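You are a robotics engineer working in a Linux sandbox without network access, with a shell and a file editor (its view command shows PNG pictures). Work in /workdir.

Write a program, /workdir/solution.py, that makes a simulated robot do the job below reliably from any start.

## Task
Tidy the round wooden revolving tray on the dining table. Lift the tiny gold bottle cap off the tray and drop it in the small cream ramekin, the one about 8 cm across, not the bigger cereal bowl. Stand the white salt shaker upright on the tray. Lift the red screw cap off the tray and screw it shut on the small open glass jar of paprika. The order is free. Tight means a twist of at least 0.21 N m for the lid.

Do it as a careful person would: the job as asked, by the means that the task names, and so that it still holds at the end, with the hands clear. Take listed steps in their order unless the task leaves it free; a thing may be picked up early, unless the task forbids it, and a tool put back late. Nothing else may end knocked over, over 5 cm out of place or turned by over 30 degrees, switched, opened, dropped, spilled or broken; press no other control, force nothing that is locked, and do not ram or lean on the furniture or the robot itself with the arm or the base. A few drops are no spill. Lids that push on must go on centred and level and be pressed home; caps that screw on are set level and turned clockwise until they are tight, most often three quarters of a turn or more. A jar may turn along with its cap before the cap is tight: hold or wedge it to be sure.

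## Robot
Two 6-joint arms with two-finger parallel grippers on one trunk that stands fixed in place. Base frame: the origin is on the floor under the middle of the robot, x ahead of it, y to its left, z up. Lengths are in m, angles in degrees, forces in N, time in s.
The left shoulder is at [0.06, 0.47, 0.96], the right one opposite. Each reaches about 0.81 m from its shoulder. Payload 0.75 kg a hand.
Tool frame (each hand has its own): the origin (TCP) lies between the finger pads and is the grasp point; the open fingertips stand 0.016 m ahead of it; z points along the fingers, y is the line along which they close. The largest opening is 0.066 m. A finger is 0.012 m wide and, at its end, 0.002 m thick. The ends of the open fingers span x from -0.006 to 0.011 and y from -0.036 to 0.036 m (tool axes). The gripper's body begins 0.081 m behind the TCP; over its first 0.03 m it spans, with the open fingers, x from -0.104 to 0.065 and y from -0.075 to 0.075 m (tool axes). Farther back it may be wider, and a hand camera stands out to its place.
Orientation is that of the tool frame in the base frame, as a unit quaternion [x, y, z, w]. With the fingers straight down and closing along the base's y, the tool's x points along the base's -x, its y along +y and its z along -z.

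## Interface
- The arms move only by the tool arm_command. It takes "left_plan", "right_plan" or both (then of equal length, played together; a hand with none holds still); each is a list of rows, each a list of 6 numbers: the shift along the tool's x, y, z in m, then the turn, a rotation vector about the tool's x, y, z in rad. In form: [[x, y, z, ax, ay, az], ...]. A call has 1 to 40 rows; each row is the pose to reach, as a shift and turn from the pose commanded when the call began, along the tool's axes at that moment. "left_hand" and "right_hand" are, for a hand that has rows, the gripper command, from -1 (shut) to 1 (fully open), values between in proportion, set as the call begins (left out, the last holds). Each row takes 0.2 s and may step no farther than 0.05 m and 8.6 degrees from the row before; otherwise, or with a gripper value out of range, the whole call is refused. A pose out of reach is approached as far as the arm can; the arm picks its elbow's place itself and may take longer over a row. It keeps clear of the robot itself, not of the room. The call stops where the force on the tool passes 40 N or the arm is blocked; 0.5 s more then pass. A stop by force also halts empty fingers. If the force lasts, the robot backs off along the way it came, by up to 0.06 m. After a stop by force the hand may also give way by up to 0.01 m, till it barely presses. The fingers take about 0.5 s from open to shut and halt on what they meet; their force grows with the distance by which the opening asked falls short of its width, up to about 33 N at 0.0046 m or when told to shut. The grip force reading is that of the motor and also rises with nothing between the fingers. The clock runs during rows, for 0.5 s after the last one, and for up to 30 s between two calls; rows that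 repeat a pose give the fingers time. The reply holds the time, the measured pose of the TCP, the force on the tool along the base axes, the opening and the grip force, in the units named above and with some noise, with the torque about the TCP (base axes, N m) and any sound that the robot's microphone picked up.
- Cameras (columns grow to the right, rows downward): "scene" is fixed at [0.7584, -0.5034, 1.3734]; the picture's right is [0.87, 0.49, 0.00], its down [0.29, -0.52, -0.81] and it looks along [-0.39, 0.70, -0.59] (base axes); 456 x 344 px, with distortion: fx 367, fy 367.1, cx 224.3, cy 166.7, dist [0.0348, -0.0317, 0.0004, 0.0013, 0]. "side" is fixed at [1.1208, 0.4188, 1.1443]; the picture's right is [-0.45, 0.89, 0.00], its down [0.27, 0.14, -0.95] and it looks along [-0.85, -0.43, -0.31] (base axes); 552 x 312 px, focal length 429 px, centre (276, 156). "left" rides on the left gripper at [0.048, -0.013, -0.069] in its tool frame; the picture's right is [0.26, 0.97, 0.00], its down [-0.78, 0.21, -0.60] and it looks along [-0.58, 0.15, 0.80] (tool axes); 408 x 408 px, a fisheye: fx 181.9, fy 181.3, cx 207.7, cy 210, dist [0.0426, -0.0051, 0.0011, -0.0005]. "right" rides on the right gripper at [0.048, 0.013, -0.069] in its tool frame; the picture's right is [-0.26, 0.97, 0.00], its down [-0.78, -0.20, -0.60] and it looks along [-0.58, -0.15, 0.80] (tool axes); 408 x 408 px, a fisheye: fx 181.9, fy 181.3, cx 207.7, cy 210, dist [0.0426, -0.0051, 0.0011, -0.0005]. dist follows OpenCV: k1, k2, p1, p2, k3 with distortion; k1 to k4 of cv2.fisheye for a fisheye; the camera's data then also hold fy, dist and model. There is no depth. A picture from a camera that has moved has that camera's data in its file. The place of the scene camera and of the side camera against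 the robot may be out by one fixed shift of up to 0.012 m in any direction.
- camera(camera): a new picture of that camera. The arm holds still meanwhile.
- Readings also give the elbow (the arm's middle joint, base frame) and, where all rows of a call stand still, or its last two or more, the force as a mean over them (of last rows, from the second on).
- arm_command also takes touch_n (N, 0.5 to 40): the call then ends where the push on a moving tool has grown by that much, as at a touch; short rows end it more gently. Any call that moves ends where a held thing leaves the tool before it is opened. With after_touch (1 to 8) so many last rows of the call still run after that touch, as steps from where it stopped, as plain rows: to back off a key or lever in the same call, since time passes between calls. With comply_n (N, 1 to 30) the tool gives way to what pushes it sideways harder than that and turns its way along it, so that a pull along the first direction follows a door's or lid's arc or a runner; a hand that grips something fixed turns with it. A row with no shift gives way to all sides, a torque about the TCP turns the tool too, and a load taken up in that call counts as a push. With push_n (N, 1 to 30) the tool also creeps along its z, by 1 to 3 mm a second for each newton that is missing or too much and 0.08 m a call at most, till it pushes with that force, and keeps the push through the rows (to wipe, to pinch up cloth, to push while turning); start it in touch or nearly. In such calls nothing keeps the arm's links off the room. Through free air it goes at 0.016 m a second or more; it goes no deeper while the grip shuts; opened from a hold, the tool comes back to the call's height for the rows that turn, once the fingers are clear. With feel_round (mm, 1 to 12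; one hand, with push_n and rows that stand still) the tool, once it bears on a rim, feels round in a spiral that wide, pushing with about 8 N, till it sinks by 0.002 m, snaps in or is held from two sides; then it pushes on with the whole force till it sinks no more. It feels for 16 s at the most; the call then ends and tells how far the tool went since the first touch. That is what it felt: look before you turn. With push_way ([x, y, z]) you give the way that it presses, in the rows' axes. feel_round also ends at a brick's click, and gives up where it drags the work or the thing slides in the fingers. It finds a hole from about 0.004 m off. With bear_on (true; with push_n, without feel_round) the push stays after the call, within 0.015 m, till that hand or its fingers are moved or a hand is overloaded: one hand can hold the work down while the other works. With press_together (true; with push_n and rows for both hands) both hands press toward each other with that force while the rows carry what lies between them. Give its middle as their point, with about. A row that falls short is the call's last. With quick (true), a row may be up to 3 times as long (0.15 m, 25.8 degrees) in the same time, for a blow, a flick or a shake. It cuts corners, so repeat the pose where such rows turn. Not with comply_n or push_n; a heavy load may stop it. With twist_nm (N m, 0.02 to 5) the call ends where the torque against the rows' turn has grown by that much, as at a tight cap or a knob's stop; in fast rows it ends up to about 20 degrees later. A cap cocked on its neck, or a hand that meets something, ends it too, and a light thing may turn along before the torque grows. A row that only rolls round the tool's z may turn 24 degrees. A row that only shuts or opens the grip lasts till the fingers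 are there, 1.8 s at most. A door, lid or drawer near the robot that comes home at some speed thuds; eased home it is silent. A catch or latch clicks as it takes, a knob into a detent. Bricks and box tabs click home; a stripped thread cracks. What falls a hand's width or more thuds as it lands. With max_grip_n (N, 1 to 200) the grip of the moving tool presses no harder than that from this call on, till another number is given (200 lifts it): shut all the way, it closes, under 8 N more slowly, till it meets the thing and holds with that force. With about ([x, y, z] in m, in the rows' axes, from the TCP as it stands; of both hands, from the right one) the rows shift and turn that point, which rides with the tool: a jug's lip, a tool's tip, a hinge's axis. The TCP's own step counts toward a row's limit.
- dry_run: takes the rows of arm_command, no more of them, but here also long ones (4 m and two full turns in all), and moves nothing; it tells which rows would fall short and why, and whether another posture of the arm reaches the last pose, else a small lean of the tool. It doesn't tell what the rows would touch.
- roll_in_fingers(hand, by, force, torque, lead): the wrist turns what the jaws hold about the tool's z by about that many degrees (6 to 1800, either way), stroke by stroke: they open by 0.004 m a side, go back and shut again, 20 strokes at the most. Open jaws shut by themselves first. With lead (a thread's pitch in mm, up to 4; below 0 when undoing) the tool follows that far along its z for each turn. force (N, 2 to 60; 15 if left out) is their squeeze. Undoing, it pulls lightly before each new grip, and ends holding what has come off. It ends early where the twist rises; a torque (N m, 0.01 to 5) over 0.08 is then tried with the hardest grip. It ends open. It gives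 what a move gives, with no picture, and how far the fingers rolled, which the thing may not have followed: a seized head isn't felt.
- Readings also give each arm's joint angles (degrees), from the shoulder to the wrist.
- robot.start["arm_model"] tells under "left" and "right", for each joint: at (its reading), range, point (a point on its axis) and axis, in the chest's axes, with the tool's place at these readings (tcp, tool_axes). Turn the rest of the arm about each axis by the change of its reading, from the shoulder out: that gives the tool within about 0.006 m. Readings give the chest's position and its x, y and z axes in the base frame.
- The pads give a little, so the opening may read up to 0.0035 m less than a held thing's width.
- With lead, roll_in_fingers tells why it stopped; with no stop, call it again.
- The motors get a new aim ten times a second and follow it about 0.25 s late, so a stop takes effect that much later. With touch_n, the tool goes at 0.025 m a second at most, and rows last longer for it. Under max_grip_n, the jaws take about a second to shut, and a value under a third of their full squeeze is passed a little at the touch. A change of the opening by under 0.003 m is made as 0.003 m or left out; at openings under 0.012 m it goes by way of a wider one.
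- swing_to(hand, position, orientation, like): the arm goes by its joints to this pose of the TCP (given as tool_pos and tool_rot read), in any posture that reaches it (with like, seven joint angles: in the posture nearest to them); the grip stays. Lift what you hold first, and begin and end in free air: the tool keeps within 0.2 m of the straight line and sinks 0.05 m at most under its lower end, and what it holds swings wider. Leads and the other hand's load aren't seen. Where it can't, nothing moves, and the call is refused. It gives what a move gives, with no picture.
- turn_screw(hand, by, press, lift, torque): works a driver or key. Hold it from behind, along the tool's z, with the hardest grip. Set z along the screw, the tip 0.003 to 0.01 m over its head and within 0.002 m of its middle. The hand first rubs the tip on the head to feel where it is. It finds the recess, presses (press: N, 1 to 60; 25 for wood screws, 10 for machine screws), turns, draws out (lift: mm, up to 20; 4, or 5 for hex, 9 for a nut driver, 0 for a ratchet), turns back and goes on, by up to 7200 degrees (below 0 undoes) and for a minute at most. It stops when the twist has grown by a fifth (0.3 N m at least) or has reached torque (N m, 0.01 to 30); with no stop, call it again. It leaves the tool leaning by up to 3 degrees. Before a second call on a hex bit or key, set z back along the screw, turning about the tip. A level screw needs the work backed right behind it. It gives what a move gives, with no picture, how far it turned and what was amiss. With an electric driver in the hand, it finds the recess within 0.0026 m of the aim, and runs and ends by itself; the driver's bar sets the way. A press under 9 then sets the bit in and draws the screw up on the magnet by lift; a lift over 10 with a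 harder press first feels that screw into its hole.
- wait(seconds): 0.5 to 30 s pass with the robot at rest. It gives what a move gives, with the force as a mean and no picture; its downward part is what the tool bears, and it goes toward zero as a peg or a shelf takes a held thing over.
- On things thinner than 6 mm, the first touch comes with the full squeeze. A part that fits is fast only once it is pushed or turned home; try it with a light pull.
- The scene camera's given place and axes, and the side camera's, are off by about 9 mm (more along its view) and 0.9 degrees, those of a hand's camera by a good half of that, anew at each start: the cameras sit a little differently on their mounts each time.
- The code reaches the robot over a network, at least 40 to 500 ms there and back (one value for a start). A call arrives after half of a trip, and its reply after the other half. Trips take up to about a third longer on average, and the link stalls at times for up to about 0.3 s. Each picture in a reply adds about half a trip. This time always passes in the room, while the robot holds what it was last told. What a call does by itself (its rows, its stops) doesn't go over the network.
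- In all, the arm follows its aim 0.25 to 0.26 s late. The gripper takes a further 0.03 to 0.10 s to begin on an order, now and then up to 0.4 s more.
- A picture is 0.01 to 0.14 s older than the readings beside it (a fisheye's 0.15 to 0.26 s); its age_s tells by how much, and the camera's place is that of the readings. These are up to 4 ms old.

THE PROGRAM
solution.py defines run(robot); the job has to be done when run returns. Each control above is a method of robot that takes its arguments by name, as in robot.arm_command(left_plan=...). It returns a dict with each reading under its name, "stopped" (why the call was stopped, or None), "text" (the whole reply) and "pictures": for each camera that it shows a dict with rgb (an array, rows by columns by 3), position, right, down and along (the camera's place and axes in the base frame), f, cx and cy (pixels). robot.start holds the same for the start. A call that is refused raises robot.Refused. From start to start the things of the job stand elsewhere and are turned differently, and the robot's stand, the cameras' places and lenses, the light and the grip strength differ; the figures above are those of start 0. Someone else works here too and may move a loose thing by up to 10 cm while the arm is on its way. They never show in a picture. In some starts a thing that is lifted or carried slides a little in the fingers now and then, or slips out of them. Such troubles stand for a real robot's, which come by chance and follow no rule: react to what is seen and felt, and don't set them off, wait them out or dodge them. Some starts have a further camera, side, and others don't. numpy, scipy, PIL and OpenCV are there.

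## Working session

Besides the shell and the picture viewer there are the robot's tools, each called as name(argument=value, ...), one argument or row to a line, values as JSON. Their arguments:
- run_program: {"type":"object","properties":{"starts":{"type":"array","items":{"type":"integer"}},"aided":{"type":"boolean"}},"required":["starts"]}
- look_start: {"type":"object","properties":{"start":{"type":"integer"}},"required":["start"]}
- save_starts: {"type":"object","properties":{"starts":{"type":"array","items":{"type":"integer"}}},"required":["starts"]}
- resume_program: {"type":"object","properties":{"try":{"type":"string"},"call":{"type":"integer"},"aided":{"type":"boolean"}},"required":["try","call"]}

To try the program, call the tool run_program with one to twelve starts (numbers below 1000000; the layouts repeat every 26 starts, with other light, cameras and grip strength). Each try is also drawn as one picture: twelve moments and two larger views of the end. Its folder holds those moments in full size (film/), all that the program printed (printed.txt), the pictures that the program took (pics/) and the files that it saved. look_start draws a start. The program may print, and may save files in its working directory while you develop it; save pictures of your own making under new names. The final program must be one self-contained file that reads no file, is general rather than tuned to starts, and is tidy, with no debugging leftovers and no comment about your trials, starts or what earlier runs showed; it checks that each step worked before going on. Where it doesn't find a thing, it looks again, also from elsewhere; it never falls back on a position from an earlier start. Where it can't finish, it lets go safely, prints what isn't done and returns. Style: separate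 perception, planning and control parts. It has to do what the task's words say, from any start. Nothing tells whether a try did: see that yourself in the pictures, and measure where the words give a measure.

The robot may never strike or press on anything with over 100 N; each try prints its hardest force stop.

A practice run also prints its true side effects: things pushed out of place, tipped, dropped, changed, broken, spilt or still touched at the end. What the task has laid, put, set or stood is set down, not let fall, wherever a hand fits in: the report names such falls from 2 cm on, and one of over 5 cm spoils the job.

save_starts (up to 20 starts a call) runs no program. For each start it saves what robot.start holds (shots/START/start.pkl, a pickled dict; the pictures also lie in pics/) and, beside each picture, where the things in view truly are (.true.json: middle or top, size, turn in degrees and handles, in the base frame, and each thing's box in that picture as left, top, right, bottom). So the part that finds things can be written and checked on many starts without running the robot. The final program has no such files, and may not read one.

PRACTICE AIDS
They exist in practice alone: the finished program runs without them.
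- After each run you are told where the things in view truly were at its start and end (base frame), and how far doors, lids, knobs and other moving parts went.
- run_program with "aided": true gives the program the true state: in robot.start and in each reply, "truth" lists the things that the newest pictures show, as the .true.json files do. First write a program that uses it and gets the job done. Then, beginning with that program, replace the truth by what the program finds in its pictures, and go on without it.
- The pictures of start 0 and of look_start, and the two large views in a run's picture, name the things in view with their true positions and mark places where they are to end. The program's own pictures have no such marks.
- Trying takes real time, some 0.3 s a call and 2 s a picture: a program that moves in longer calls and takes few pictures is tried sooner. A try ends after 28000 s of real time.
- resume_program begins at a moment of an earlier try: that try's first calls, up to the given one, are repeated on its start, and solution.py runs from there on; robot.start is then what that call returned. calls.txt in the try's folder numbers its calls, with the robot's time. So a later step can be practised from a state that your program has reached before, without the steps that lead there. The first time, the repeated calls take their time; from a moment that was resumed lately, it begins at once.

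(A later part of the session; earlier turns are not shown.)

```bash
cd /workdir/dev/src; cat a_head.py b_geom.py c_cam.py
```

```text
"""Tidy the revolving tray: bottle cap into the ramekin, red cap onto the jar, salt shaker onto the tray.

Lengths are in metres and angles in radians. Poses are 4 x 4 matrices in the table frame: the
robot's base frame, raised so that the table top is z = 0.
"""
import contextlib
import itertools
from collections import Counter
from typing import Callable, NamedTuple

import cv2
import numpy as np
from scipy.spatial.transform import Rotation

SIDES = ("left", "right")
UP = np.array([0.0, 0.0, 1.0])
DEG = np.pi / 180


class Trouble(Exception):
    """A step could not be done."""


class ForceStop(Trouble):
    """The robot stopped a move because of the force that it read."""


# ======================================================================================
# Geometry
# ======================================================================================

def unit(v):
    return v / np.maximum(np.linalg.norm(v, axis=-1, keepdims=True), 1e-12)


def wrap(angle):
    return (angle + np.pi) % (2 * np.pi) - np.pi


def turn(rotvec):
    return cv2.Rodrigues(np.asarray(rotvec, float))[0]


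def rotvec_of(matrix):
    return Rotation.from_matrix(matrix).as_rotvec()


def make_pose(position, rotation=np.eye(3)):
    pose = np.eye(4)
    pose[:3, :3], pose[:3, 3] = rotation, position
    return pose


def inverse(pose):
    return make_pose(-pose[:3, :3].T @ pose[:3, 3], pose[:3, :3].T)


def carry(pose, points):
    return np.asarray(points, float) @ pose[:3, :3].T + pose[:3, 3]


def raised(pose, height):
    return make_pose(height * UP) @ pose


def apart(first, second):
    """The distance between points as seen from above."""
    return np.linalg.norm(np.asarray(first)[..., :2] - np.asarray(second)[..., :2], axis=-1)


def heading(origin, point):
    """The direction from origin to point as seen from above."""
    return np.arctan2(point[1] - origin[1], point[0] - origin[0])


def spokes(angles):
    return np.stack([np.cos(angles), np.sin(angles), np.zeros_like(angles)], -1)


def circle(middle, radius):
    """Points on a level circle."""
    return middle + radius * spokes(np.linspace(0, 2 * np.pi, 12 + int(radius * 800), endpoint=False))


def swivel(pivot, rotvec):
    """The motion that turns by rotvec about the point pivot."""
    rotation = turn(rotvec)
    return make_pose(pivot - rotation @ pivot, rotation)


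def between(start, end):
    """The shift and rotation vector, along the table frame's axes, from one pose to another."""
    return np.r_[end[:3, 3] - start[:3, 3], rotvec_of(end[:3, :3] @ start[:3, :3].T)]


def nudged(pose, step):
    return make_pose(pose[:3, 3] + step[:3], turn(step[3:]) @ pose[:3, :3])


def from_axes(axes):
    """The rotation nearest to three rounded axes."""
    u, _, vt = np.linalg.svd(np.array(axes, float).T)
    return u @ vt


class Chain:
    """The kinematics of one arm, in the base frame."""

    def __init__(self, model, chest):
        real = [i for i, axis in enumerate(model["axis"]) if any(axis)]
        self.index = real
        self.rest = np.array(model["at"])[real] * DEG
        self.points = np.array(model["point"])[real] + chest
        self.axes = unit(np.array(model["axis"])[real])
        self.tool = make_pose(np.array(model["tcp"]) + chest, from_axes(model["tool_axes"]))
        self.shoulder = self.points[1]
        self.hand_length = np.linalg.norm(self.tool[:3, 3] - self.points[4])
        self.upper_arm, self.forearm = np.linalg.norm(np.diff(self.points[[1, 2, 4]], axis=0), axis=1)
        elbow = self.points[2] - self.shoulder
        slope = np.arctan2(elbow[2], elbow @ np.cross(self.axes[1], UP))
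        self.least_slope = slope + self.rest[1] - model["range"][real[1]][1] * DEG    # of the upper arm

    def forward(self, angles):
        """The tool's pose, the joints' places and the joints' axes."""
        motion, points, axes = np.eye(4), [], []
        for point, axis, angle in zip(self.points, self.axes, angles - self.rest):
            points.append(carry(motion, point))
            axes.append(motion[:3, :3] @ axis)
            motion = motion @ swivel(point, axis * angle)
        return motion @ self.tool, np.array(points), np.array(axes)

    def slopes(self, angles):
        """The tool's pose, and how it shifts and turns with each joint."""
        tool, points, axes = self.forward(angles)
        return tool, np.vstack([np.cross(axes, tool[:3, 3] - points).T, axes.T])

    def solve(self, pose, angles):
        """The joint angles near the given ones that bring the tool to pose."""
        for _ in range(40):
            tool, slopes = self.slopes(angles)
            error = between(tool, pose)
            if np.abs(error).max() < 1e-5:
                break
            step = np.linalg.solve(slopes.T @ slopes + 1e-5 * np.eye(6), slopes.T @ error)
            angles = angles + step / max(1.0, np.abs(step).max() / 0.3)
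        return angles

    def blend(self, pose, angles):
        """The joint angles that best agree with a rounded reading of the pose and of the angles."""
        tool, slopes = self.slopes(angles)
        weight = np.repeat([1 / 0.0001, 1 / (0.07 * DEG)], 3) ** 2
        normal = slopes.T @ (slopes * weight[:, None]) + np.eye(6) / (0.035 * DEG) ** 2
        return angles + np.linalg.solve(normal, slopes.T @ (weight * between(tool, pose)))


# ======================================================================================
# Perception: cameras and calibration
# ======================================================================================

class View:
    """A picture with its camera's lens and place."""

    FINGER_TIP = np.array([(x, y, 0.018) for x in (-0.004, 0.005) for y in (-0.002, 0.005)])
    FINGER_ROOT = np.array([(x, y, -0.055) for x in (-0.026, 0.025) for y in (-0.001, 0.04)])

    def __init__(self, picture):
        self.rgb = np.ascontiguousarray(picture["rgb"])
        self.pose = make_pose(picture["position"], from_axes([picture[k] for k in ("right", "down", "along")]))
        self.focal = np.array([picture["f"], picture.get("fy", picture["f"])], float)
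        self.centre = np.array([picture["cx"], picture["cy"]], float)
        self.fisheye = picture.get("model") == "fisheye"
        self.dist = np.array(picture.get("dist", np.zeros(5)), float)
        self.clear = np.ones(self.rgb.shape[:2], np.uint8)    # 1 where the hand hides nothing

    @property
    def eye(self):
        return self.pose[:3, 3]

    def _bend(self, angle):
        return 1 + sum(k * angle ** (2 * i + 2) for i, k in enumerate(self.dist))

    def project(self, points):
        local = (np.asarray(points, float) - self.eye) @ self.pose[:3, :3]
        if self.fisheye:
            radius = np.hypot(local[..., 0], local[..., 1]) + 1e-12
            angle = np.minimum(np.arctan2(radius, local[..., 2]), 1.6)
            flat = local[..., :2] * (angle * self._bend(angle) / radius)[..., None]
        else:
            k1, k2, p1, p2, k3 = self.dist
            x, y = np.moveaxis(np.clip(local[..., :2] / np.maximum(local[..., 2:], 1e-6), -1.2, 1.2), -1, 0)
            r2 = x * x + y * y
            gain = 1 + r2 * (k1 + r2 * (k2 + r2 * k3))
            flat = np.stack([x * gain + 2 * p1 * x * y + p2 * (r2 + 2 * x * x),
                             y * gain + p1 * (r2 + 2 * y * y) + 2 * p2 * x * y], -1)
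        return flat * self.focal + self.centre

    def bearings(self, pixels):
        """Unit rays through the pixels of a hand camera, along the camera's own axes."""
        flat = (np.asarray(pixels, float) - self.centre) / self.focal
        angle = bent = np.linalg.norm(flat, axis=-1, keepdims=True) + 1e-12
        for _ in range(8):
            angle = bent / self._bend(angle)
        return np.concatenate([flat * np.sin(angle) / bent, np.cos(angle)], -1)

    def hide_hand(self, tool, gap, loaded):
        """Blanks out a hand camera's dark border, its own hand and, if loaded, a small thing between the fingers."""
        rays = self.bearings(np.moveaxis(np.indices(self.clear.shape)[::-1], 0, -1))
        self.clear[(rays[..., 2] < 0.47) | (rays @ self.pose[:3, :3].T @ tool[:3, 2] < 0.25)] = 0
        share = np.linspace(0, 1, 30)[:, None, None]
        finger = (1 - share) * self.FINGER_TIP + share * self.FINGER_ROOT + (0, gap / 2, 0)
        pieces = [piece * (1, mirror, 1) for piece in np.hstack([finger[:-1], finger[1:]]) for mirror in (1, -1)]
        if loaded:
            pieces.append(np.vstack([circle(height * UP, gap / 2 + 0.003) for height in (gap - 0.042, 0.018)]))
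        for piece in pieces:
            corners = np.round(self.project(carry(tool, piece))).astype(np.int32)
            cv2.fillConvexPoly(self.clear, cv2.convexHull(corners), 0)

    def sample(self, points):
        """The colours seen at a grid of points, and whether each is in clear view."""
        columns, rows = np.moveaxis(self.project(points).astype(np.float32), -1, 0)
        return (cv2.remap(self.rgb, columns, rows, cv2.INTER_LINEAR),
                cv2.remap(self.clear, columns, rows, cv2.INTER_NEAREST).astype(np.float32))


class Calibration:
    """What the readings get wrong: each joint's zero, each hand camera's mount, the table's height.

    Features matched between the hand cameras' pictures must be seen along rays that meet, and
    those on the table top must meet in one level plane.
    """

    SPREAD = np.r_[np.tile([2 * DEG] * 6 + [0.004] * 3 + [0.35 * DEG] * 3, 2), 0.01]
    USUAL_TABLE_HEIGHT = 0.75

    def __init__(self, chains):
        self.chains = chains
        self.values = np.zeros(len(self.SPREAD))
        self.length_errors = dict.fromkeys(SIDES, 0.0)              # how much longer each hand has proved by touch
        self.level_errors = {side: np.zeros(3) for side in SIDES}   # how far off each is reckoned when it is held level

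    def _of(self, side):
        return self.values[12 * SIDES.index(side):][:12]

    def zeros(self, side):
        return self._of(side)[:6]

    @property
    def table(self):
        """The table frame's origin in the base frame."""
        return (self.USUAL_TABLE_HEIGHT + self.values[-1]) * UP

    def felt(self, side, error):
        """Takes in that the fingertips, at a touch, were reckoned too high by error."""
        self.length_errors[side] = np.clip(self.length_errors[side] + error, -0.012, 0.012)

    def _shift(self, side, pose):
        return self.table + self.level_errors[side] * (1 - pose[2, 2] ** 2)

    def _hand_pose(self, side, angles):
        pose = self.chains[side].forward(angles + self.zeros(side))[0]
        return make_pose(-self._shift(side, pose)) @ pose

    def tool_pose(self, side, angles):
        return self._hand_pose(side, angles) @ make_pose(self.length_errors[side] * UP)

    def chain_pose(self, side, pose):
        """Where the arm's chain ends, in the base frame, when the tool truly stands at pose."""
        return make_pose(self._shift(side, pose)) @ pose @ make_pose(-self.length_errors[side] * UP)

    def camera_pose(self, side, angles, read_pose):
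        mount = inverse(self.chains[side].forward(angles)[0]) @ read_pose
        return self._hand_pose(side, angles) @ nudged(mount, self._of(side)[6:])

    def fit(self, shots):
        """Fits to shots, a list of (side, joint angles, view as read); gives the agreeing matches' count."""
        features = [self._features(view) for _, _, view in shots]
        for gate, scales in ((0.2, (0.06, 0.04, 0.02, 0.01, 0.006, 0.004, 0.003)), (0.02, (0.003,) + (0.002,) * 5)):
            matches = self._match(features, self._poses(shots), gate)
            for scale in scales:
                self._improve(shots, matches, scale, with_table=gate < 0.1)
        return int((np.abs(self._misfit(shots, matches)[0]) < 0.004).sum())

    def _poses(self, shots):
        return np.array([self.camera_pose(side, angles, view.pose) for side, angles, view in shots])

    @staticmethod
    def _features(view):
        lit = (cv2.medianBlur(view.rgb.max(2), 9) > 60).astype(np.uint8)
        sift = cv2.SIFT_create(1200, contrastThreshold=0.008, edgeThreshold=8, enable_precise_upscale=True)
        points, looks = sift.detectAndCompute(cv2.cvtColor(view.rgb, cv2.COLOR_RGB2GRAY),
                                              cv2.erode(lit, np.ones((7, 7), np.uint8)))
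        if len(points) < 2:
            return np.zeros((0, 3)), np.zeros((0, 128))
        return view.bearings([p.pt for p in points]), np.sqrt(looks / looks.sum(1, keepdims=True))

    @staticmethod
    def _match(features, poses, gate):
        found = [np.zeros((0, 8))]
        for i, j in itertools.combinations(range(len(poses)), 2):
            (rays_i, looks_i), (rays_j, looks_j) = features[i], features[j]
            if not (len(rays_i) and len(rays_j)):
                continue
            planes = unit(np.cross(rays_i @ poses[i, :3, :3].T, poses[j, :3, 3] - poses[i, :3, 3]))
            unlike = np.sqrt(np.maximum(0, 2 - 2 * looks_i @ looks_j.T))
            unlike[np.abs(planes @ poses[j, :3, :3] @ rays_j.T) > gate] = 9
            best, second = np.partition(unlike, 1, axis=1)[:, :2].T
            mate = unlike.argmin(1)
            keep = (best < 0.8 * second) & (best < 0.45) & (unlike.argmin(0)[mate] == np.arange(len(mate)))
            keep &= np.linalg.norm(rays_i - rays_j[mate], axis=1) > 0.02    # else it rides with the hand
            found.append(np.c_[np.tile([i, j], (keep.sum(), 1)), rays_i[keep], rays_j[mate[keep]]])
        return np.vstack(found)

    def _misfit(self, shots, matches):
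        """For each match, as angles: by how much its rays miss each other, and miss on the table top."""
        poses = self._poses(shots)
        first, second = poses[matches[:, 0].astype(int)], poses[matches[:, 1].astype(int)]
        u = np.einsum("nij,nj->ni", first[:, :3, :3], matches[:, 2:5])
        v = np.einsum("nij,nj->ni", second[:, :3, :3], matches[:, 5:8])
        base = second[:, :3, 3] - first[:, :3, 3]
        across_u, across_v = np.cross(base, u), np.cross(base, v)
        miss = (across_u * v).sum(1) / np.sqrt((across_u ** 2 + across_v ** 2).sum(1) + 1e-12)
        on_table = u * (first[:, 2, 3] / np.maximum(-u[:, 2], 1e-3))[:, None]
        along = (np.cross(unit(on_table - base), v) * unit(across_u)).sum(1) / 2
        return miss, np.where((u[:, 2] < -0.5) & (v[:, 2] < -0.5), along, 1.0)

    def _improve(self, shots, matches, scale, with_table):
        misfit = np.concatenate(self._misfit(shots, matches))
        weight = 1 / (1 + (misfit / scale) ** 2) ** 2
        weight[len(matches):] *= weight[:len(matches)] * with_table
        weight /= (3 * scale) ** 2
        slopes = np.zeros((len(misfit), len(self.values)))
        for k in range(len(self.values)):
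            self.values[k] += 1e-6
            slopes[:, k] = (np.concatenate(self._misfit(shots, matches)) - misfit) / 1e-6
            self.values[k] -= 1e-6
        normal = slopes.T @ (slopes * weight[:, None]) + np.diag(self.SPREAD ** -2)
        self.values -= np.linalg.solve(normal, slopes.T @ (weight * misfit) + self.values / self.SPREAD ** 2)
```

```bash
cd /workdir/dev/src; cat d_find.py
```

```text
# ======================================================================================
# Perception: finding the things
# ======================================================================================

REDNESS = np.array([1.0, -2.0, 1.0])


def ramp(value, nothing, full):
    return np.clip((value - nothing) / (full - nothing), 0, 1)


def hue_and_chroma(rgb):
    """Hue from 0 (red) to 1 (yellow), and chroma from 0 (grey) to 1, for warm colours."""
    red, green, blue = np.moveaxis(rgb.astype(np.float32), -1, 0)
    return (green - blue) / np.maximum(red - blue, 1), (red - blue) / np.maximum(red, 1)


def red(rgb):
    hue, chroma = hue_and_chroma(rgb)
    return ramp(hue, 0.36, 0.26) * ramp(chroma, 0.08, 0.18)


def crimson(rgb):
    """A strict red, which dark wood is not."""
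    return ramp(rgb @ REDNESS / np.maximum(rgb[..., 0], 1), 0.25, 0.5)


def glossy_red(rgb):
    return np.maximum(red(rgb), 0.75 * ramp(rgb.min(-1), 190.0, 220.0))


def pale(rgb):
    return ramp(np.abs(hue_and_chroma(rgb)[1]), 0.48, 0.35) * ramp(rgb.max(-1), 80.0, 130.0)


def glossy_gold(rgb):
    hue, chroma = hue_and_chroma(rgb)
    warm = np.maximum(ramp(hue, 0.25, 0.55), ramp(chroma, 0.2, 0.1)) * ramp(chroma, -0.2, -0.08)
    return warm * ramp(rgb.max(-1), 50.0, 80.0)


def wooden(rgb):
    hue, chroma = hue_and_chroma(rgb)
    return ramp(np.abs(hue - 0.5), 0.25, 0.15) * ramp(chroma, 0.25, 0.4)


class Shape(NamedTuple):
    """A round thing, and how it is known from above: by a circular edge and by a coloured patch."""

    name: str
    radius: float
    height: float
    edge: tuple         # height and radius
    patch: tuple        # height and radius
    tint: Callable
    convincing: float   # the least score that counts as seeing it in a single picture


TRAY = Shape("tray", 0.165, 0.040, (0.027, 0.155), (0.027, 0.14), wooden, 0.25)
CAP = Shape("bottle cap", 0.0145, 0.006, (0.005, 0.0138), (0.006, 0.010), glossy_gold, 0.45)
LID = Shape("red cap", 0.0195, 0.018, (0.017, 0.019), (0.018, 0.015), glossy_red, 0.45)
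RAMEKIN = Shape("ramekin", 0.042, 0.041, (0.040, 0.041), (0.038, 0.034), pale, 0.42)
SHAKER = Shape("salt shaker", 0.021, 0.082, (0.069, 0.0155), (0.072, 0.011), pale, 0.5)
JAR = Shape("jar", 0.0215, 0.1005, (0.099, 0.0165), (0.050, 0.012), red, 0.24)
CAPPED_JAR = Shape("capped jar", 0.0215, 0.106, (0.105, 0.019), (0.106, 0.016), glossy_red, 0.45)
TRAY_FLOOR = 0.027


def from_afar(shape):
    """How a thing is known from a distance: the glass jar by the top of its paprika."""
    return JAR._replace(edge=(0.058, 0.018), patch=(0.058, 0.012), convincing=0.45) if shape is JAR else shape


def edge_directions(rgb):
    """The edges of a picture as complex numbers: the angle is twice the normal's, the size up to 1."""
    lab = cv2.GaussianBlur(cv2.cvtColor(rgb, cv2.COLOR_RGB2Lab) * np.float32([0.6, 1.5, 1.5]), (0, 0), 0.9)
    slope = (cv2.Sobel(lab, -1, 0, 1) + 1j * cv2.Sobel(lab, -1, 1, 0)) / 8
    return (slope ** 2).sum(-1) / ((np.abs(slope) ** 2).sum(-1) + 3.0 ** 2)


def level_grid(middle, half, step):
    """Points in the level plane through middle, up to half away along x and along y."""
    xs, ys = (c + step * np.arange(-round(h / step), round(h / step) + 1) for c, h in zip(middle, half))
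    return np.stack(np.meshgrid(xs, ys, middle[2], indexing="ij"), -1)[:, :, 0]


def score_places(shape, views, middle, half, step):
    """A grid of places for the thing's foot, and how well its edge and patch show at each, up to 1."""
    count = int(shape.edge[1] / step) + 4
    offsets = step * (np.arange(-count, count + 1)[:, None] + 1j * np.arange(-count, count + 1))
    ring = np.exp(-0.5 * ((np.abs(offsets) - shape.edge[1]) / (0.5 * step + 0.0002)) ** 2)
    ring, radial = ring / ring.sum(), np.exp(2j * np.angle(offsets))
    disc = (np.abs(offsets) <= shape.patch[1]) / (np.abs(offsets) <= shape.patch[1]).sum()
    grid = level_grid(middle, np.add(half, count * step), step)
    fit, tint, weights = np.zeros((3,) + grid.shape[:2])
    for view in views:
        rgb, clear = view.sample(grid + shape.edge[0] * UP)
        clear = cv2.erode(clear, np.ones((3, 3)))
        edges, edge_seen = edge_directions(rgb) * clear, cv2.filter2D(clear, -1, ring)
        rgb, clear = view.sample(grid + shape.patch[0] * UP)
        patch_seen = cv2.filter2D(clear, -1, disc)
        sight = view.eye - grid - shape.edge[0] * UP
        weight = (ramp(edge_seen, 0.4, 0.9) * ramp(patch_seen, 0.2, 0.7)
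                  * ramp(unit(sight)[..., 2], 0.45, 0.8) / (sight ** 2).sum(-1))
        fit += weight / np.maximum(edge_seen, 0.4) * (cv2.filter2D(edges.real, -1, ring * radial.real)
                                                      + cv2.filter2D(edges.imag, -1, ring * radial.imag))
        tint += weight / np.maximum(patch_seen, 0.2) * cv2.filter2D(shape.tint(rgb) * clear, -1, disc)
        weights += weight
    inner = (slice(count, -count),) * 2
    return grid[inner], (np.maximum(fit, 0) * tint ** 2 / (weights + 1.0) ** 3)[inner]


def shows(shape, view, place):
    """Whether the thing's colour shows where its patch should be, from any side."""
    rgb, clear = view.sample(np.array([circle(place + shape.patch[0] * UP, 0.6 * shape.patch[1])]))
    return (shape.tint(rgb) * clear).sum() >= 0.3 * clear.sum()


def pinpoint(shape, view, place):
    """The exact place of a flat cylinder, from its top edge and the near part of its foot."""
    around = spokes(np.arange(0, 360, 10) * DEG)
    near = around[around @ spokes(heading(place, view.eye)) > 0.3]
    outward = np.vstack([around, near])
    outline = shape.edge[1] * outward + np.outer(np.arange(len(outward)) < len(around), shape.height * UP)
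    places = level_grid(place, (0.004, 0.004), 0.0004).reshape(-1, 3)
    inner, outer = (view.sample(places[:, None] + outline + way * outward)[0] for way in (-0.0007, 0.0007))
    return places[np.sqrt(np.linalg.norm(outer.astype(float) - inner, axis=-1)).sum(1).argmax()]


def red_edge(view, points, outward, reach):
    """How far along outward from each point a red thing ends, and how sharply."""
    along = np.arange(-reach, reach, 0.0001)
    rgb = view.sample(points[:, None] + along[:, None] * outward[:, None])[0]
    fall = -np.gradient(cv2.GaussianBlur(rgb @ REDNESS, (0, 0), 3, sigmaY=0.1), axis=1)
    return along[fall.argmax(1)], np.maximum(fall.max(1), 1e-6)


def robust_fit(slopes, values, weights, prior=0.0):
    """Least squares that pays little heed to values which are off by over a few tenths of a millimetre."""
    solution = np.zeros(slopes.shape[1])
    for scale in (0.004, 0.002, 0.001, 0.0005, 0.0003):
        weighted = slopes.T * weights / (1 + ((values - slopes @ solution) / scale) ** 2)
        solution = np.linalg.solve(weighted @ slopes + np.diag(prior + np.full(len(solution), 1e-6)), weighted @ values)
    return solution, np.mean(np.abs(values - slopes @ solution) < 0.0005)


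def jar_axis(view, place):
    """The jar's place, from the disc of paprika that shows through its mouth from straight above."""
    outward, middle, radius = spokes(np.arange(0, 360, 5) * DEG), place + 0.07 * UP, 0.0142
    for reach in (0.005, 0.002):
        offsets, sharpness = red_edge(view, middle + radius * outward, outward, reach)
        change, agreement = robust_fit(np.c_[outward[:, :2], np.ones(len(outward))], offsets, sharpness)
        middle, radius = middle + (*change[:2], 0), radius + change[2]
    return middle - 0.07 * UP if agreement > 0.6 else None


def lid_from_above(view, lid):
    """The pose of the held red cap's foot, from its near lower edge and its far upper edge; lid is the expected one."""
    fan = spokes(heading((0, 0), carry(inverse(lid), view.eye)) + np.arange(-54, 55, 3) * DEG)
    points = np.vstack([LID.radius * fan, 0.017 * UP - 0.0188 * fan])
    for reach in (0.007, 0.0025, 0.0012):
        normals = unit(np.cross(np.cross(UP, points), points - carry(inverse(lid), view.eye)))
        normals *= np.sign((normals * (points - LID.height / 2 * UP)).sum(1, keepdims=True))
        offsets, sharpness = red_edge(view, carry(lid, points), normals @ lid[:3, :3].T, reach)
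        shift, agreement = robust_fit(normals, offsets, sharpness / sharpness.mean(), prior=np.array([0, 0, 0.15]))
        lid = lid @ make_pose(shift)
    return lid if agreement > 0.6 else None


def lid_from_beside(view, foot):
    """How far from the expected foot the red cap on the jar shows from the side, if it shows."""
    near, heights = heading(foot, view.eye), np.arange(0.0013, 0.017, 0.0019)
    fan, aside = LID.radius * spokes(near + np.arange(-63, 64, 9) * DEG), spokes(near + np.pi / 2)
    inside = np.vstack([fan + height * UP for height in heights])
    around = np.vstack([fan + height * UP for height in (-0.0027, -0.0007, 0.0185, 0.0205)]
                       + [np.outer(heights, UP) + reach * aside for reach in (-0.022, -0.02, 0.02, 0.022)])
    shift = np.zeros(3)
    for step, count in ((0.0025, 12), (0.0005, 7)):
        shifts = shift + step * np.array(list(itertools.product(range(-count, count + 1), repeat=3)))
        within, without = (crimson(view.sample(foot + shifts[:, None] + points)[0]) for points in (inside, around))
        scores = within.mean(1) - without.mean(1) - 60 * (shifts ** 2).sum(1)
        shift = shifts[scores.argmax()]
    return shift if scores.max() > 0.35 else None


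def table_margin(views, grid, tray):
    """How many cells within the table top each point of a level grid lies; the top has the tray's colour."""
    chromas = []
    for view in views:
        rgb, clear = view.sample(grid)
        counts = (clear > 0) & (unit(view.eye - grid)[..., 2] > 0.6) & (rgb.max(-1) > 70)
        chromas.append(np.ma.masked_array(hue_and_chroma(rgb)[1], ~counts))
    chroma = np.ma.median(np.ma.array(chromas), axis=0).filled(0)
    top = (chroma > 0.8 * np.median(chroma[apart(grid, tray) < TRAY.radius])).astype(np.uint8)
    top = cv2.morphologyEx(top, cv2.MORPH_CLOSE, np.ones((5, 5)))
    cv2.drawContours(top, cv2.findContours(top, cv2.RETR_EXTERNAL, cv2.CHAIN_APPROX_SIMPLE)[0], -1, 1, cv2.FILLED)
    return cv2.distanceTransform(top, cv2.DIST_L2, 5)


def gold_share(view, ramekin):
    """How much of what shows through the ramekin's mouth is gold rather than cream."""
    grid = level_grid(ramekin + RAMEKIN.height * UP, (0.04, 0.04), 0.0007)
    rgb, clear = view.sample(grid)
    inside = (apart(grid, ramekin) < 0.033) & (clear > 0)
    chroma = hue_and_chroma(rgb)[1][inside]
    return np.mean(chroma > np.median(chroma) + 0.2) if inside.any() else 0.0
```

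```bash
cd /workdir/dev/src; cat e_plan.py
```

```text
# ======================================================================================
# Planning
# ======================================================================================

EASY_REACH, FULL_REACH = 0.577, 0.585    # from shoulder to wrist, for fine work and on the way
LEAST_BEND = 15 * DEG                    # a straighter wrist may flip over
FINGERTIPS = 0.016
FULL_GAP, HOLD_GAP, SCREW_GAP = 0.066, 0.06, 0.054


def hand_pose(arm, point, tilt=0.0, yaw=0.0, lean=0.0):
    """The tool at point, fingers down, then tilted away from the shoulder, leant aside and turned by yaw."""
    facing = turn((heading(arm.shoulder, point) + yaw) * UP)
    return make_pose(point, facing @ turn([lean, 0, 0]) @ turn([0, np.pi - tilt, 0]))


def stance(arm, pose):
    """The tool's heading and distance from the shoulder, its height, tilt, yaw and lean."""
    point = pose[:3, 3]
    towards = heading(arm.shoulder, point)
    yaw, lean, pitch = Rotation.from_matrix(turn(-towards * UP) @ pose[:3, :3] @ turn([0, np.pi, 0])).as_euler("ZXY")
    return np.array([towards, apart(point, arm.shoulder), point[2], -pitch, yaw, lean])


def wrist_from_shoulder(arm, pose):
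    return carry(arm.chain_pose(pose), -arm.chain.hand_length * UP) - arm.chain.shoulder


def corner(opposite, first, second):
    """A triangle's angle between its first and second side."""
    return np.arccos(np.clip((first ** 2 + second ** 2 - opposite ** 2) / (2 * first * second), -1, 1))


def wrist_bends(arm, pose):
    """How far the hand is bent from the forearm's line: downward, and to the left."""
    out, fingers, chain = wrist_from_shoulder(arm, pose), pose[:3, 2], arm.chain
    length, ahead = np.linalg.norm(out), unit(out * (1, 1, 0))
    at_wrist = corner(chain.upper_arm, length, chain.forearm)
    return (np.arctan2(-fingers[2], fingers @ ahead) - at_wrist + np.arcsin(out[2] / length),
            np.arcsin(fingers @ np.cross(UP, ahead)))


def spare_reach(arm, pose):
    """About how much farther out the arm could work, as far as its length and its shoulder go."""
    out = wrist_from_shoulder(arm, pose)
    length = np.linalg.norm(out)
    slope = np.arcsin(out[2] / length) + corner(arm.chain.forearm, length, arm.chain.upper_arm)
    return min(EASY_REACH - length, 0.21 * (slope - arm.least_slope))


def easy(arm, pose):
    return spare_reach(arm, pose) > 0


def within_reach(arm, pose):
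    """The pose, drawn toward the shoulder as far as the arm's length asks for."""
    out = wrist_from_shoulder(arm, pose)
    excess = np.hypot(*out[:2]) - np.sqrt(max(FULL_REACH ** 2 - out[2] ** 2, 0))
    return make_pose(-max(excess, 0) * unit(out * (1, 1, 0))) @ pose


def backed(arm, pose, distance):
    """The pose, drawn back along the fingers and upward."""
    return within_reach(arm, make_pose(distance * unit(0.6 * UP - pose[:3, 2])) @ pose)


def lookout(arm, pose, height):
    """A pose above the given one from which the hand's camera looks well down."""
    _, _, _, tilt, yaw, _ = stance(arm, pose)
    return within_reach(arm, hand_pose(arm, pose[:3, 3] + height * UP, min(tilt, 42 * DEG), yaw))


def vantage(arm, place, yaw):
    """A pose for looking down at place, with the hand tilted as far as the distance asks for."""
    far = ramp(apart(place, arm.shoulder), 0.55, 0.68)
    return within_reach(arm, hand_pose(arm, place * (1, 1, 0) + 0.2 * UP, far * 39 * DEG, (1 - 0.6 * far) * yaw))


def line(start, end, step):
    """Poses from start to end along a straight line, at most step apart."""
    whole = between(start, end)
    count = int(max(np.linalg.norm(whole[:3]) / step, np.linalg.norm(whole[3:]) / (7.5 * DEG))) + 1
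    return [nudged(start, whole * (k + 1) / count) for k in range(count)]


def arc(arm, start, end, step=0.04):
    """Poses from start to end along an arc round the shoulder, which keeps the way within reach."""
    first, last = stance(arm, start), stance(arm, end)
    change = last - first
    length = np.linalg.norm(change[:3] * (max(first[1], last[1]), 1, 1))
    count = int(max(length / step, np.linalg.norm(change[3:] + (0, change[0], 0)) / (8 * DEG))) + 1
    return [within_reach(arm, hand_pose(arm, arm.shoulder * (1, 1, 0) + distance * spokes(towards) + z * UP, *angles))
            for towards, distance, z, *angles in np.linspace(first, last, count + 1)[1:]]


def thinned(poses, step):
    """Some of the poses after the first, about step apart, with the last."""
    steps = np.array([between(start, end) for start, end in zip(poses, poses[1:])])
    lengths = np.cumsum(np.maximum(np.linalg.norm(steps[:, :3], axis=1) / step,
                                   np.linalg.norm(steps[:, 3:], axis=1) / (8 * DEG)))
    return [poses[k + 1] for k in np.flatnonzero(np.diff(np.floor(lengths), prepend=0)[:-1])] + poses[-1:]


def tilts_to(most):
    return np.arange(0, most + 1, 3) * DEG


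def yaws_at(tilt):
    """The turns of the hand about the vertical that the wrist allows at a tilt."""
    most = int(max(150 - 2.2 * tilt / DEG, 40) / 5)
    return np.arange(-most, most + 1) * 5 * DEG


# Where the left hand takes its first pictures: x, y, z, tilt, yaw, lean. The right hand mirrors it.
SURVEY = ((0.30, 0.28, 0.27, 0, 0, 0), (0.34, 0.16, 0.22, 0, -50, 0), (0.42, 0.17, 0.26, -10, 35, 7),
          (0.53, 0.24, 0.24, 0, -15, 0), (0.58, 0.30, 0.27, 2, -80, 12), (0.52, 0.38, 0.30, 10, -35, -15),
          (0.42, 0.34, 0.33, -15, 20, 18), (0.31, 0.40, 0.30, 0, -70, 0), (0.31, 0.47, 0.33, 0, 0, 0))
SURVEY_ALONE = ((0.46, 0.08, 0.22, 30, 5, 0), (0.34, 0.05, 0.22, 10, 40, 0))    # in the middle, one hand at a time


def survey_pose(arm, stop):
    x, y, z, tilt, yaw, lean = stop
    mirror = 1 if arm.side == "left" else -1
    return hand_pose(arm, np.array([x, mirror * y, z]), tilt * DEG, mirror * yaw * DEG, mirror * lean * DEG)


def lowest_tip(pose):
    """The height of the fingertips' lowest corner."""
    return carry(pose, [(x, 0, FINGERTIPS) for x in (-0.006, 0.006)])[:, 2].min()


def hand_boxes(arm, gap):
    """The hand as boxes in the tool frame, each by its low and its high corner; the first four are the fingertips."""
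    finger = np.array([[(-0.008, 0, -0.001), (0.008, 0.007, FINGERTIPS)], [(-0.013, 0, -0.012), (0.013, 0.014, -0.001)],
                       [(-0.020, 0, -0.030), (0.020, 0.020, -0.012)], [(-0.026, 0, -0.078), (0.026, 0.025, -0.030)]])
    fingers = [(box + (0, gap / 2, 0)) * (1, mirror, 1) for box in finger for mirror in (1, -1)]
    body = [[(-0.022, -0.076, -0.105), (0.020, 0.076, -0.078)], [(-0.035, -0.035, -0.220), (0.030, 0.035, -0.080)],
            [(-0.104, -0.022, -0.135), (-0.06, 0.022, -0.095)], [(-0.114, -0.022, -0.135), (0.000, 0.022, -0.108)]]
    camera = np.array([(0.028, 0.002, -0.090), (0.063, 0.025, -0.068)]) * (1, -1 if arm.side == "left" else 1, 1)
    return np.sort(fingers + body + [camera], axis=1)


def hand_points(arm):
    """Points all over a hand, where it is now."""
    points = [list(itertools.product(*np.linspace(low, high, 5).T)) for low, high in hand_boxes(arm, arm.gap)]
    return carry(arm.pose, np.vstack(points))


def hand_room(arm, poses, gap, points):
    """For each pose, how far the hand stays from the points."""
    poses = np.array(poses)
    local = (points - poses[:, None, :3, 3]) @ poses[:, :3, :3]
    return np.min([np.linalg.norm(local - np.clip(local, *box), axis=-1).min(1) for box in hand_boxes(arm, gap)], axis=0)


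class Bite(NamedTuple):
    """How a thing is gripped."""

    height: float   # above its foot
    ahead: float    # of the TCP
    look: float     # from how far above the grip the hand takes its last look
    gap: float      # how far the fingers open


BITES = {CAP: Bite(0.003, 0.013, 0.04, 0.043), LID: Bite(0.008, 0.008, 0.04, SCREW_GAP),
         CAPPED_JAR: Bite(0.066, 0.0, 0.09, FULL_GAP), SHAKER: Bite(0.058, 0.002, 0.11, FULL_GAP)}


def grip_pose(arm, shape, place, tilt, yaw):
    return hand_pose(arm, place + BITES[shape].height * UP, tilt, yaw) @ make_pose(-BITES[shape].ahead * UP)


# The red cap's way onto the neck: its tilt in degrees, and how far its low edge is outside the neck and below the rim.
HOOK = ((20, 0.0035, 0.0035), (20, 0.0, 0.0035), (20, -0.0035, 0.0035), (13, -0.0035, 0.0045),
        (6, -0.0035, 0.0055), (0, -0.0035, 0.007), (0, -0.001, 0.008))


def hooking_poses(arm, seat, mouth):
    """Poses that tilt the red cap, draw its low edge against the neck and level it; in seat it lies on the rim."""
    across = unit(np.cross(seat[:3, 1], UP))
    ways = [[make_pose(-outside * ahead - depth * UP)
             @ swivel(mouth - JAR.edge[1] * ahead, tilt * DEG * np.cross(ahead, UP)) @ seat
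             for tilt, outside, depth in HOOK] for ahead in (across, -across)]
    return min(ways, key=lambda way: abs(np.linalg.norm(wrist_from_shoulder(arm, way[0])) - 0.35))


def screwing_pose(arm, jar, yaw):
    """The pose in which the fingertips stand either side of the red cap on the jar."""
    return hand_pose(arm, jar + (CAPPED_JAR.height - 0.013 + FINGERTIPS) * UP, 0, yaw)


def screwing_stroke(arm, jar, holder):
    """The first and last yaw of a long clockwise roll over the jar that keeps clear of the holding hand."""
    yaws = np.arange(160, -161, -10) * DEG
    points = hand_points(holder)
    room = hand_room(arm, [screwing_pose(arm, jar, yaw) for yaw in yaws], SCREW_GAP, points[points[:, 2] > 0.12])
    spans = [(first, last) for first, last in itertools.combinations(range(len(yaws)), 2) if last - first >= 6]
    first, last = max(spans, key=lambda span: np.ptp(span) ** 0.5 * (min(0.02, *room[span[0]:span[1] + 1]) - 0.004))
    return yaws[first], yaws[last]


class Load(NamedTuple):
    """A thing in the hand."""

    shape: Shape
    origin: np.ndarray   # where it stood
    tilt: float          # the hand's tilt at which it is upright
    bends: tuple         # how the wrist was bent when it was taken
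    hang: float          # how far its foot lies below the TCP
    foot: np.ndarray     # its foot's pose in the tool frame


class Choice(NamedTuple):
    """A pose for an arm, with what else the plan has settled."""

    cost: float
    arm: object
    pose: np.ndarray
    detail: object = None


def cheapest(choices):
    return min((choice for choice in choices if choice), key=lambda choice: choice.cost, default=None)


def tight_spot(room):
    """The cost of having little room, in the measure of degrees of tilt."""
    return np.where(room > 0.001, 3000 * np.maximum(0.012 - room, 0), np.inf)


class Scene:
    """Where the things stand, and where that leaves room for a hand."""

    MIDDLE, HALF = np.array([0.52, -0.05, 0.0]), (0.36, 0.6)    # the part of the table that the arms can reach
    PLANK_FRONT, PLANK_TOP = 0.178, 0.085                       # what the arms stand on
    HOLD_HEIGHT = 0.067                                         # where the second hand takes the jar

    def __init__(self):
        self.places = {}
        self.standing_room = np.zeros((0, 3))    # places on the table top, well away from its edges
        self.ruled_out = []                      # where a thing that is being looked for has proved not to be
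        self.plank = np.array([(self.PLANK_FRONT, y, self.PLANK_TOP - below)
                               for y in np.arange(-0.6, 0.6, 0.01) for below in (0, 0.025)])

    def ground(self, points):
        return TRAY_FLOOR * (apart(points, self.places[TRAY]) < TRAY.radius)

    def best_place(self, shape, views, middle, half, step):
        """The likeliest free place for a thing, on the table or on the tray, and its score."""
        best, tray = (None, 0.0), self.places.get(TRAY)
        areas = [(middle * (1, 1, 0), half)]
        if shape is not TRAY:
            areas.append((tray + TRAY_FLOOR * UP, (TRAY.radius,) * 2))
        for centre, extent in areas:
            grid, scores = score_places(shape if len(views) == 1 else from_afar(shape), views, centre, extent, step)
            scores[(np.abs(grid - middle)[..., :2] > half).any(-1)] = 0
            if shape is not TRAY:
                inside = apart(grid, tray) < TRAY.edge[1] - shape.edge[1] + 0.005
                scores[~inside if centre[2] else apart(grid, tray) < TRAY.radius] = 0
                for other in set(self.places) - {shape, TRAY}:
                    scores[apart(grid, self.places[other]) < other.radius] = 0
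            for place in self.ruled_out if len(views) > 1 else ():
                scores[apart(grid, place) < 0.04] = 0
            if scores.max() > best[1]:
                best = grid.reshape(-1, 3)[scores.argmax()], scores.max()
        return best

    # ---- room and ways ----

    def _obstacles(self, arm, without):
        points = [circle(self.places[TRAY] + TRAY.height * UP, radius) for radius in (TRAY.edge[1], TRAY.radius)]
        for shape in set(self.places) - {TRAY, without}:
            points += [circle(self.places[shape] + share * shape.height * UP, shape.radius) for share in (0.6, 1.0)]
        points += [circle(arm.shoulder + z * UP, 0.06) for z in (-0.08, -0.04, 0.0, 0.04)]
        return np.vstack(points + [self.plank])

    def room(self, arm, poses, gap=FULL_GAP, without=None, load=None):
        """For each pose, how far the hand and its load stay from all else; the fingertips may meet the ground."""
        poses, points = np.array(poses), self._obstacles(arm, without)
        points = points[apart(points, poses[:, None, :3, 3]).min(0) < 0.25]
        corners = np.array([point for box in hand_boxes(arm, gap)[4:] for point in itertools.product(*box.T)])
        corners = corners @ poses[:, :3, :3].transpose(0, 2, 1) + poses[:, None, :3, 3]
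        rooms = [(corners[..., 2] - self.ground(corners)).min(1)]
        if len(points):
            rooms.append(hand_room(arm, poses, gap, points))
        if len(points) and load:
            offsets = points - poses[:, None, :3, 3]
            beside = np.linalg.norm(offsets[..., :2], axis=-1) - load.shape.radius
            rooms.append(np.maximum(beside, -offsets[..., 2] - load.hang).min(1))
        if load:
            rooms.append(poses[:, 2, 3] - load.hang - self.ground(poses[:, :3, 3]))
        return np.min(rooms, axis=0)

    def route(self, arm, goal):
        """A clear way with one summit, from above the hand to above or below goal; a load is kept low."""
        poses = [arm.pose] + arc(arm, arm.pose, goal, 0.01)
        places = np.array([pose[:3, 3] for pose in poses])
        heights = np.full(len(poses), min(places[[0, -1], 2])) if arm.load else places[:, 2].copy()

        def lifted(indices):
            return [within_reach(arm, raised(poses[k], heights[k] - places[k, 2])) for k in indices]

        blocked = np.arange(len(poses))
        while len(blocked):
            room = self.room(arm, lifted(blocked), arm.gap, load=arm.load)
            blocked = blocked[(room < 0.02) & (heights[blocked] < 0.25)]
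            heights[blocked] += 0.005
        heights = (heights - np.maximum(apart(places[:, None], places) - 0.015, 0)).max(1)
        heights = np.minimum(np.maximum.accumulate(heights), np.maximum.accumulate(heights[::-1])[::-1])
        return lifted(range(len(poses)))

    # ---- grips ----

    def grip(self, arm, shape, place, tilt, sideways=False):
        """The best pose with this tilt for taking or leaving a thing at place, with the wrist bent down or sideways."""
        poses = {yaw: grip_pose(arm, shape, place, tilt, yaw) for yaw in yaws_at(tilt)}
        poses = {yaw: pose for yaw, pose in poses.items()
                 if easy(arm, pose) and wrist_bends(arm, pose)[sideways] > LEAST_BEND}
        if not poses:
            return None
        room = np.min([self.room(arm, [backed(arm, pose, distance) for pose in poses.values()], BITES[shape].gap, shape)
                       for distance in (0.0, 0.04)], axis=0)
        costs = (tilt + 0.05 * np.abs(list(poses))) / DEG + 10 * sideways + tight_spot(room)
        return cheapest(Choice(cost, arm, pose) for cost, pose in zip(costs, poses.values()) if np.isfinite(cost))

    def transfer(self, arm, shape, place, goals, most_tilt):
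        """The best grip from which a thing can be left upright at one of goals, the detail; earlier goals are better."""
        choices = []
        for tilt, sideways in itertools.product(tilts_to(most_tilt), (False, True)):
            if choices and tilt / DEG > cheapest(choices).cost:
                break
            take = self.grip(arm, shape, place, tilt, sideways=sideways)
            for rank, goal in enumerate(goals if take else ()):
                leave = self.grip(arm, shape, goal, tilt, sideways=sideways)
                if leave:
                    choices.append(take._replace(cost=take.cost + leave.cost - tilt / DEG + 5 * rank, detail=goal))
        return cheapest(choices)

    def leave(self, arm, place):
        """The best pose for leaving the held thing upright at place, with the wrist still bent as it was."""
        load = arm.load
        return cheapest(self.grip(arm, load.shape, place, load.tilt, sideways=sideways)
                        for sideways in (False, True) if load.bends[sideways] > 0.8 * LEAST_BEND)

    def handover_spots(self, arms, shape):
        """Free places for a thing on the tray and the table, those that both hands reach best first."""
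        tray = self.places[TRAY]
        floor = level_grid(tray + TRAY_FLOOR * UP, (0.12, 0.12), 0.02).reshape(-1, 3)
        table = self.standing_room[::5]
        spots = np.vstack([floor[apart(floor, tray) < 0.125], table[apart(table, tray) > TRAY.radius + 0.05]])
        gaps = [apart(spots, place) - other.radius for other, place in self.places.items() if other not in (TRAY, shape)]
        spots = spots[np.min(gaps + [spots[:, 0] - self.PLANK_FRONT - 0.04], axis=0) > 0.06]
        return spots[np.argsort(np.max([apart(spots, arm.shoulder) for arm in arms], axis=0))]

    def drop(self, arm):
        """The best pose for letting the bottle cap go in the ramekin's mouth."""
        choices = []
        for tilt, height in itertools.product(tilts_to(75)[::2], np.arange(0.025, 0.08, 0.008)):
            for sideways in (False, True):
                if not choices or tilt / DEG + 800 * height < cheapest(choices).cost:
                    choice = self.grip(arm, CAP, self.places[RAMEKIN] + height * UP, tilt, sideways)
                    choices += [choice._replace(cost=choice.cost + 800 * height)] if choice else []
        return cheapest(choices)

    def overlook(self, arm, place, seat):
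        """A pose much like seat, but with the hand's camera straight above the jar at place."""
        towards = hand_pose(arm, place)[:3, :3]
        rotations = [seat[:3, :3]] + [towards @ turn([0, -tilt, 0]) @ turn(roll * DEG * UP)
                                      for tilt in tilts_to(45) for roll in range(-120, 121, 10)]
        for rotation in sorted(rotations, key=lambda rotation: -np.trace(seat[:3, :3].T @ rotation)):
            pose = make_pose(place + (JAR.height + 0.105) * UP - rotation @ arm.eye, rotation)
            if -0.1 < -rotation[2, 0] < 0.22 and easy(arm, pose) and self.room(arm, [pose], SCREW_GAP)[0] > 0.008:
                return pose
        return None

    def lid_transfer(self, arm, place, most_tilt):
        """The best grip on the red cap at place from which the arm can sight the jar and set the cap on it."""
        jar = self.places[JAR] + 0.006 * spokes(heading(arm.shoulder, self.places[JAR]))
        choice = self.transfer(arm, LID, place, [jar + JAR.height * UP], most_tilt)
        return choice if choice and self.overlook(arm, jar, choice.pose) is not None else None

    # ---- the jar ----

    def jar_room(self, spots):
        """How far the jar would stand from all else at each of spots."""
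        gaps = [apart(spots, place) - shape.radius for shape, place in self.places.items() if shape is not CAPPED_JAR]
        return np.min(gaps + [spots[:, 0] - self.PLANK_FRONT], axis=0) - JAR.radius

    def jar_way(self, start, end):
        """The roomiest way for the jar from start to end, round the tray, if it has room enough."""
        tray, length = self.places[TRAY], apart(start, end)
        share = np.linspace(0, 1, int(length / 0.008) + 2)
        towards = spokes(heading(tray, start) + share * wrap(heading(tray, end) - heading(tray, start)))
        distance = apart(tray, start) + share * (apart(tray, end) - apart(tray, start))
        ways = [tray + towards * (distance + bulge * length * np.sin(np.pi * share))[:, None]
                for bulge in (0, 0.07, -0.07, 0.15, -0.15)]
        near_ends = np.maximum(0.012 - 0.3 * length * np.minimum(share, 1 - share), 0)
        rooms = [min((self.jar_room(way) + near_ends).min(), 0.018) for way in ways]
        return ways[np.argmax(rooms)] if max(rooms) > 0.007 else None

    def shift(self, arm, start, end):
        """The best grip for moving the jar from start to end without turning it."""
        way, choices = self.jar_way(start, end), []
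        for tilt in tilts_to(39) if way is not None else ():
            if choices and tilt / DEG > cheapest(choices).cost:
                break
            for yaw in yaws_at(tilt)[np.abs(yaws_at(tilt)) < 95 * DEG]:
                take = grip_pose(arm, CAPPED_JAR, start, tilt, yaw)
                poses = [make_pose(point - start) @ take for point in way]
                if all(easy(arm, pose) and wrist_bends(arm, pose)[0] > LEAST_BEND for pose in poses):
                    room = self.room(arm, poses, without=CAPPED_JAR).min()
                    choices.append(Choice((tilt + 0.05 * abs(yaw)) / DEG + tight_spot(room + 0.004), arm, take))
        return cheapest(choice for choice in choices if np.isfinite(choice.cost))

    def hold(self, arm, jar):
        """The best pose for holding the jar from the side while it stands on the table; a level, deep hold is best."""
        poses, costs = [], []
        for tilt, yaw, short in itertools.product((85, 82), range(-50, 51, 5), (0, 0.004)):
            pose = hand_pose(arm, jar + self.HOLD_HEIGHT * UP, tilt * DEG, yaw * DEG) @ make_pose(-short * UP)
            if easy(arm, pose):
                poses.append(pose)
                costs.append(2.5 * (85 - tilt) + 0.1 * abs(yaw) + 2000 * short
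                             + 1000 * max(0.012 - spare_reach(arm, pose), 0))
        if not poses:
            return None
        rooms = [self.room(arm, [backed(arm, pose, distance) for pose in poses], HOLD_GAP, CAPPED_JAR)
                 for distance in (0.0, 0.03)]
        rooms.append(hand_room(arm, poses, HOLD_GAP, self.plank - arm.reading_error(poses[np.argmin(costs)])))
        costs += tight_spot(np.min(rooms, axis=0))
        return Choice(costs.min(), arm, poses[costs.argmin()]) if np.isfinite(costs.min()) else None

    def station(self, arms, patience):
        """The best hold of the jar that lets the other hand screw from straight above.

        The detail is the place to which the jar must first be moved, if any; patience is the cost of moving it at all.
        """
        jar, best = self.places[CAPPED_JAR], None
        spots = self.standing_room[self.jar_room(self.standing_room) > 0.011]
        for spot in [None] + sorted(spots, key=lambda spot: apart(spot, jar)):
            place, spare, cost = (jar, 0.0, 0.0) if spot is None else (spot, 0.004, patience + 100 * apart(spot, jar))
            if best and cost > best.cost:
                break
            for arm, holder in itertools.permutations(arms):
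                hold = spare_reach(arm, raised(screwing_pose(arm, place, 0), 0.01)) > spare and self.hold(holder, place)
                if hold and not (best and cost + hold.cost > best.cost):
                    if spot is None or any(self.shift(mover, jar, spot) for mover in arms):
                        best = hold._replace(cost=cost + hold.cost, detail=spot)
        return best

    # ---- the revolving tray ----

    def tray_stroke(self, arm, angle):
        """The poses in which the shut fingertips, pressed on the tray, take it round anticlockwise by angle."""
        tray = self.places[TRAY] + TRAY_FLOOR * UP
        riders = [(place, 0.035 + max(shape.radius, shape.height / 2)) for shape, place in self.places.items() if place[2]]
        for tilt, first in itertools.product(tilts_to(33), np.arange(0, 360, 10) * DEG):
            tips = tray + 0.09 * spokes(first + np.linspace(0, angle, int(abs(angle) / (8 * DEG)) + 2))
            poses = [hand_pose(arm, tip, tilt) @ make_pose(-FINGERTIPS * UP) for tip in tips]
            if all(easy(arm, pose) for pose in poses) and all(apart(tips[0], place) > berth for place, berth in riders):
                return Choice(tilt / DEG, arm, poses[0], poses[1:])
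        return None
```

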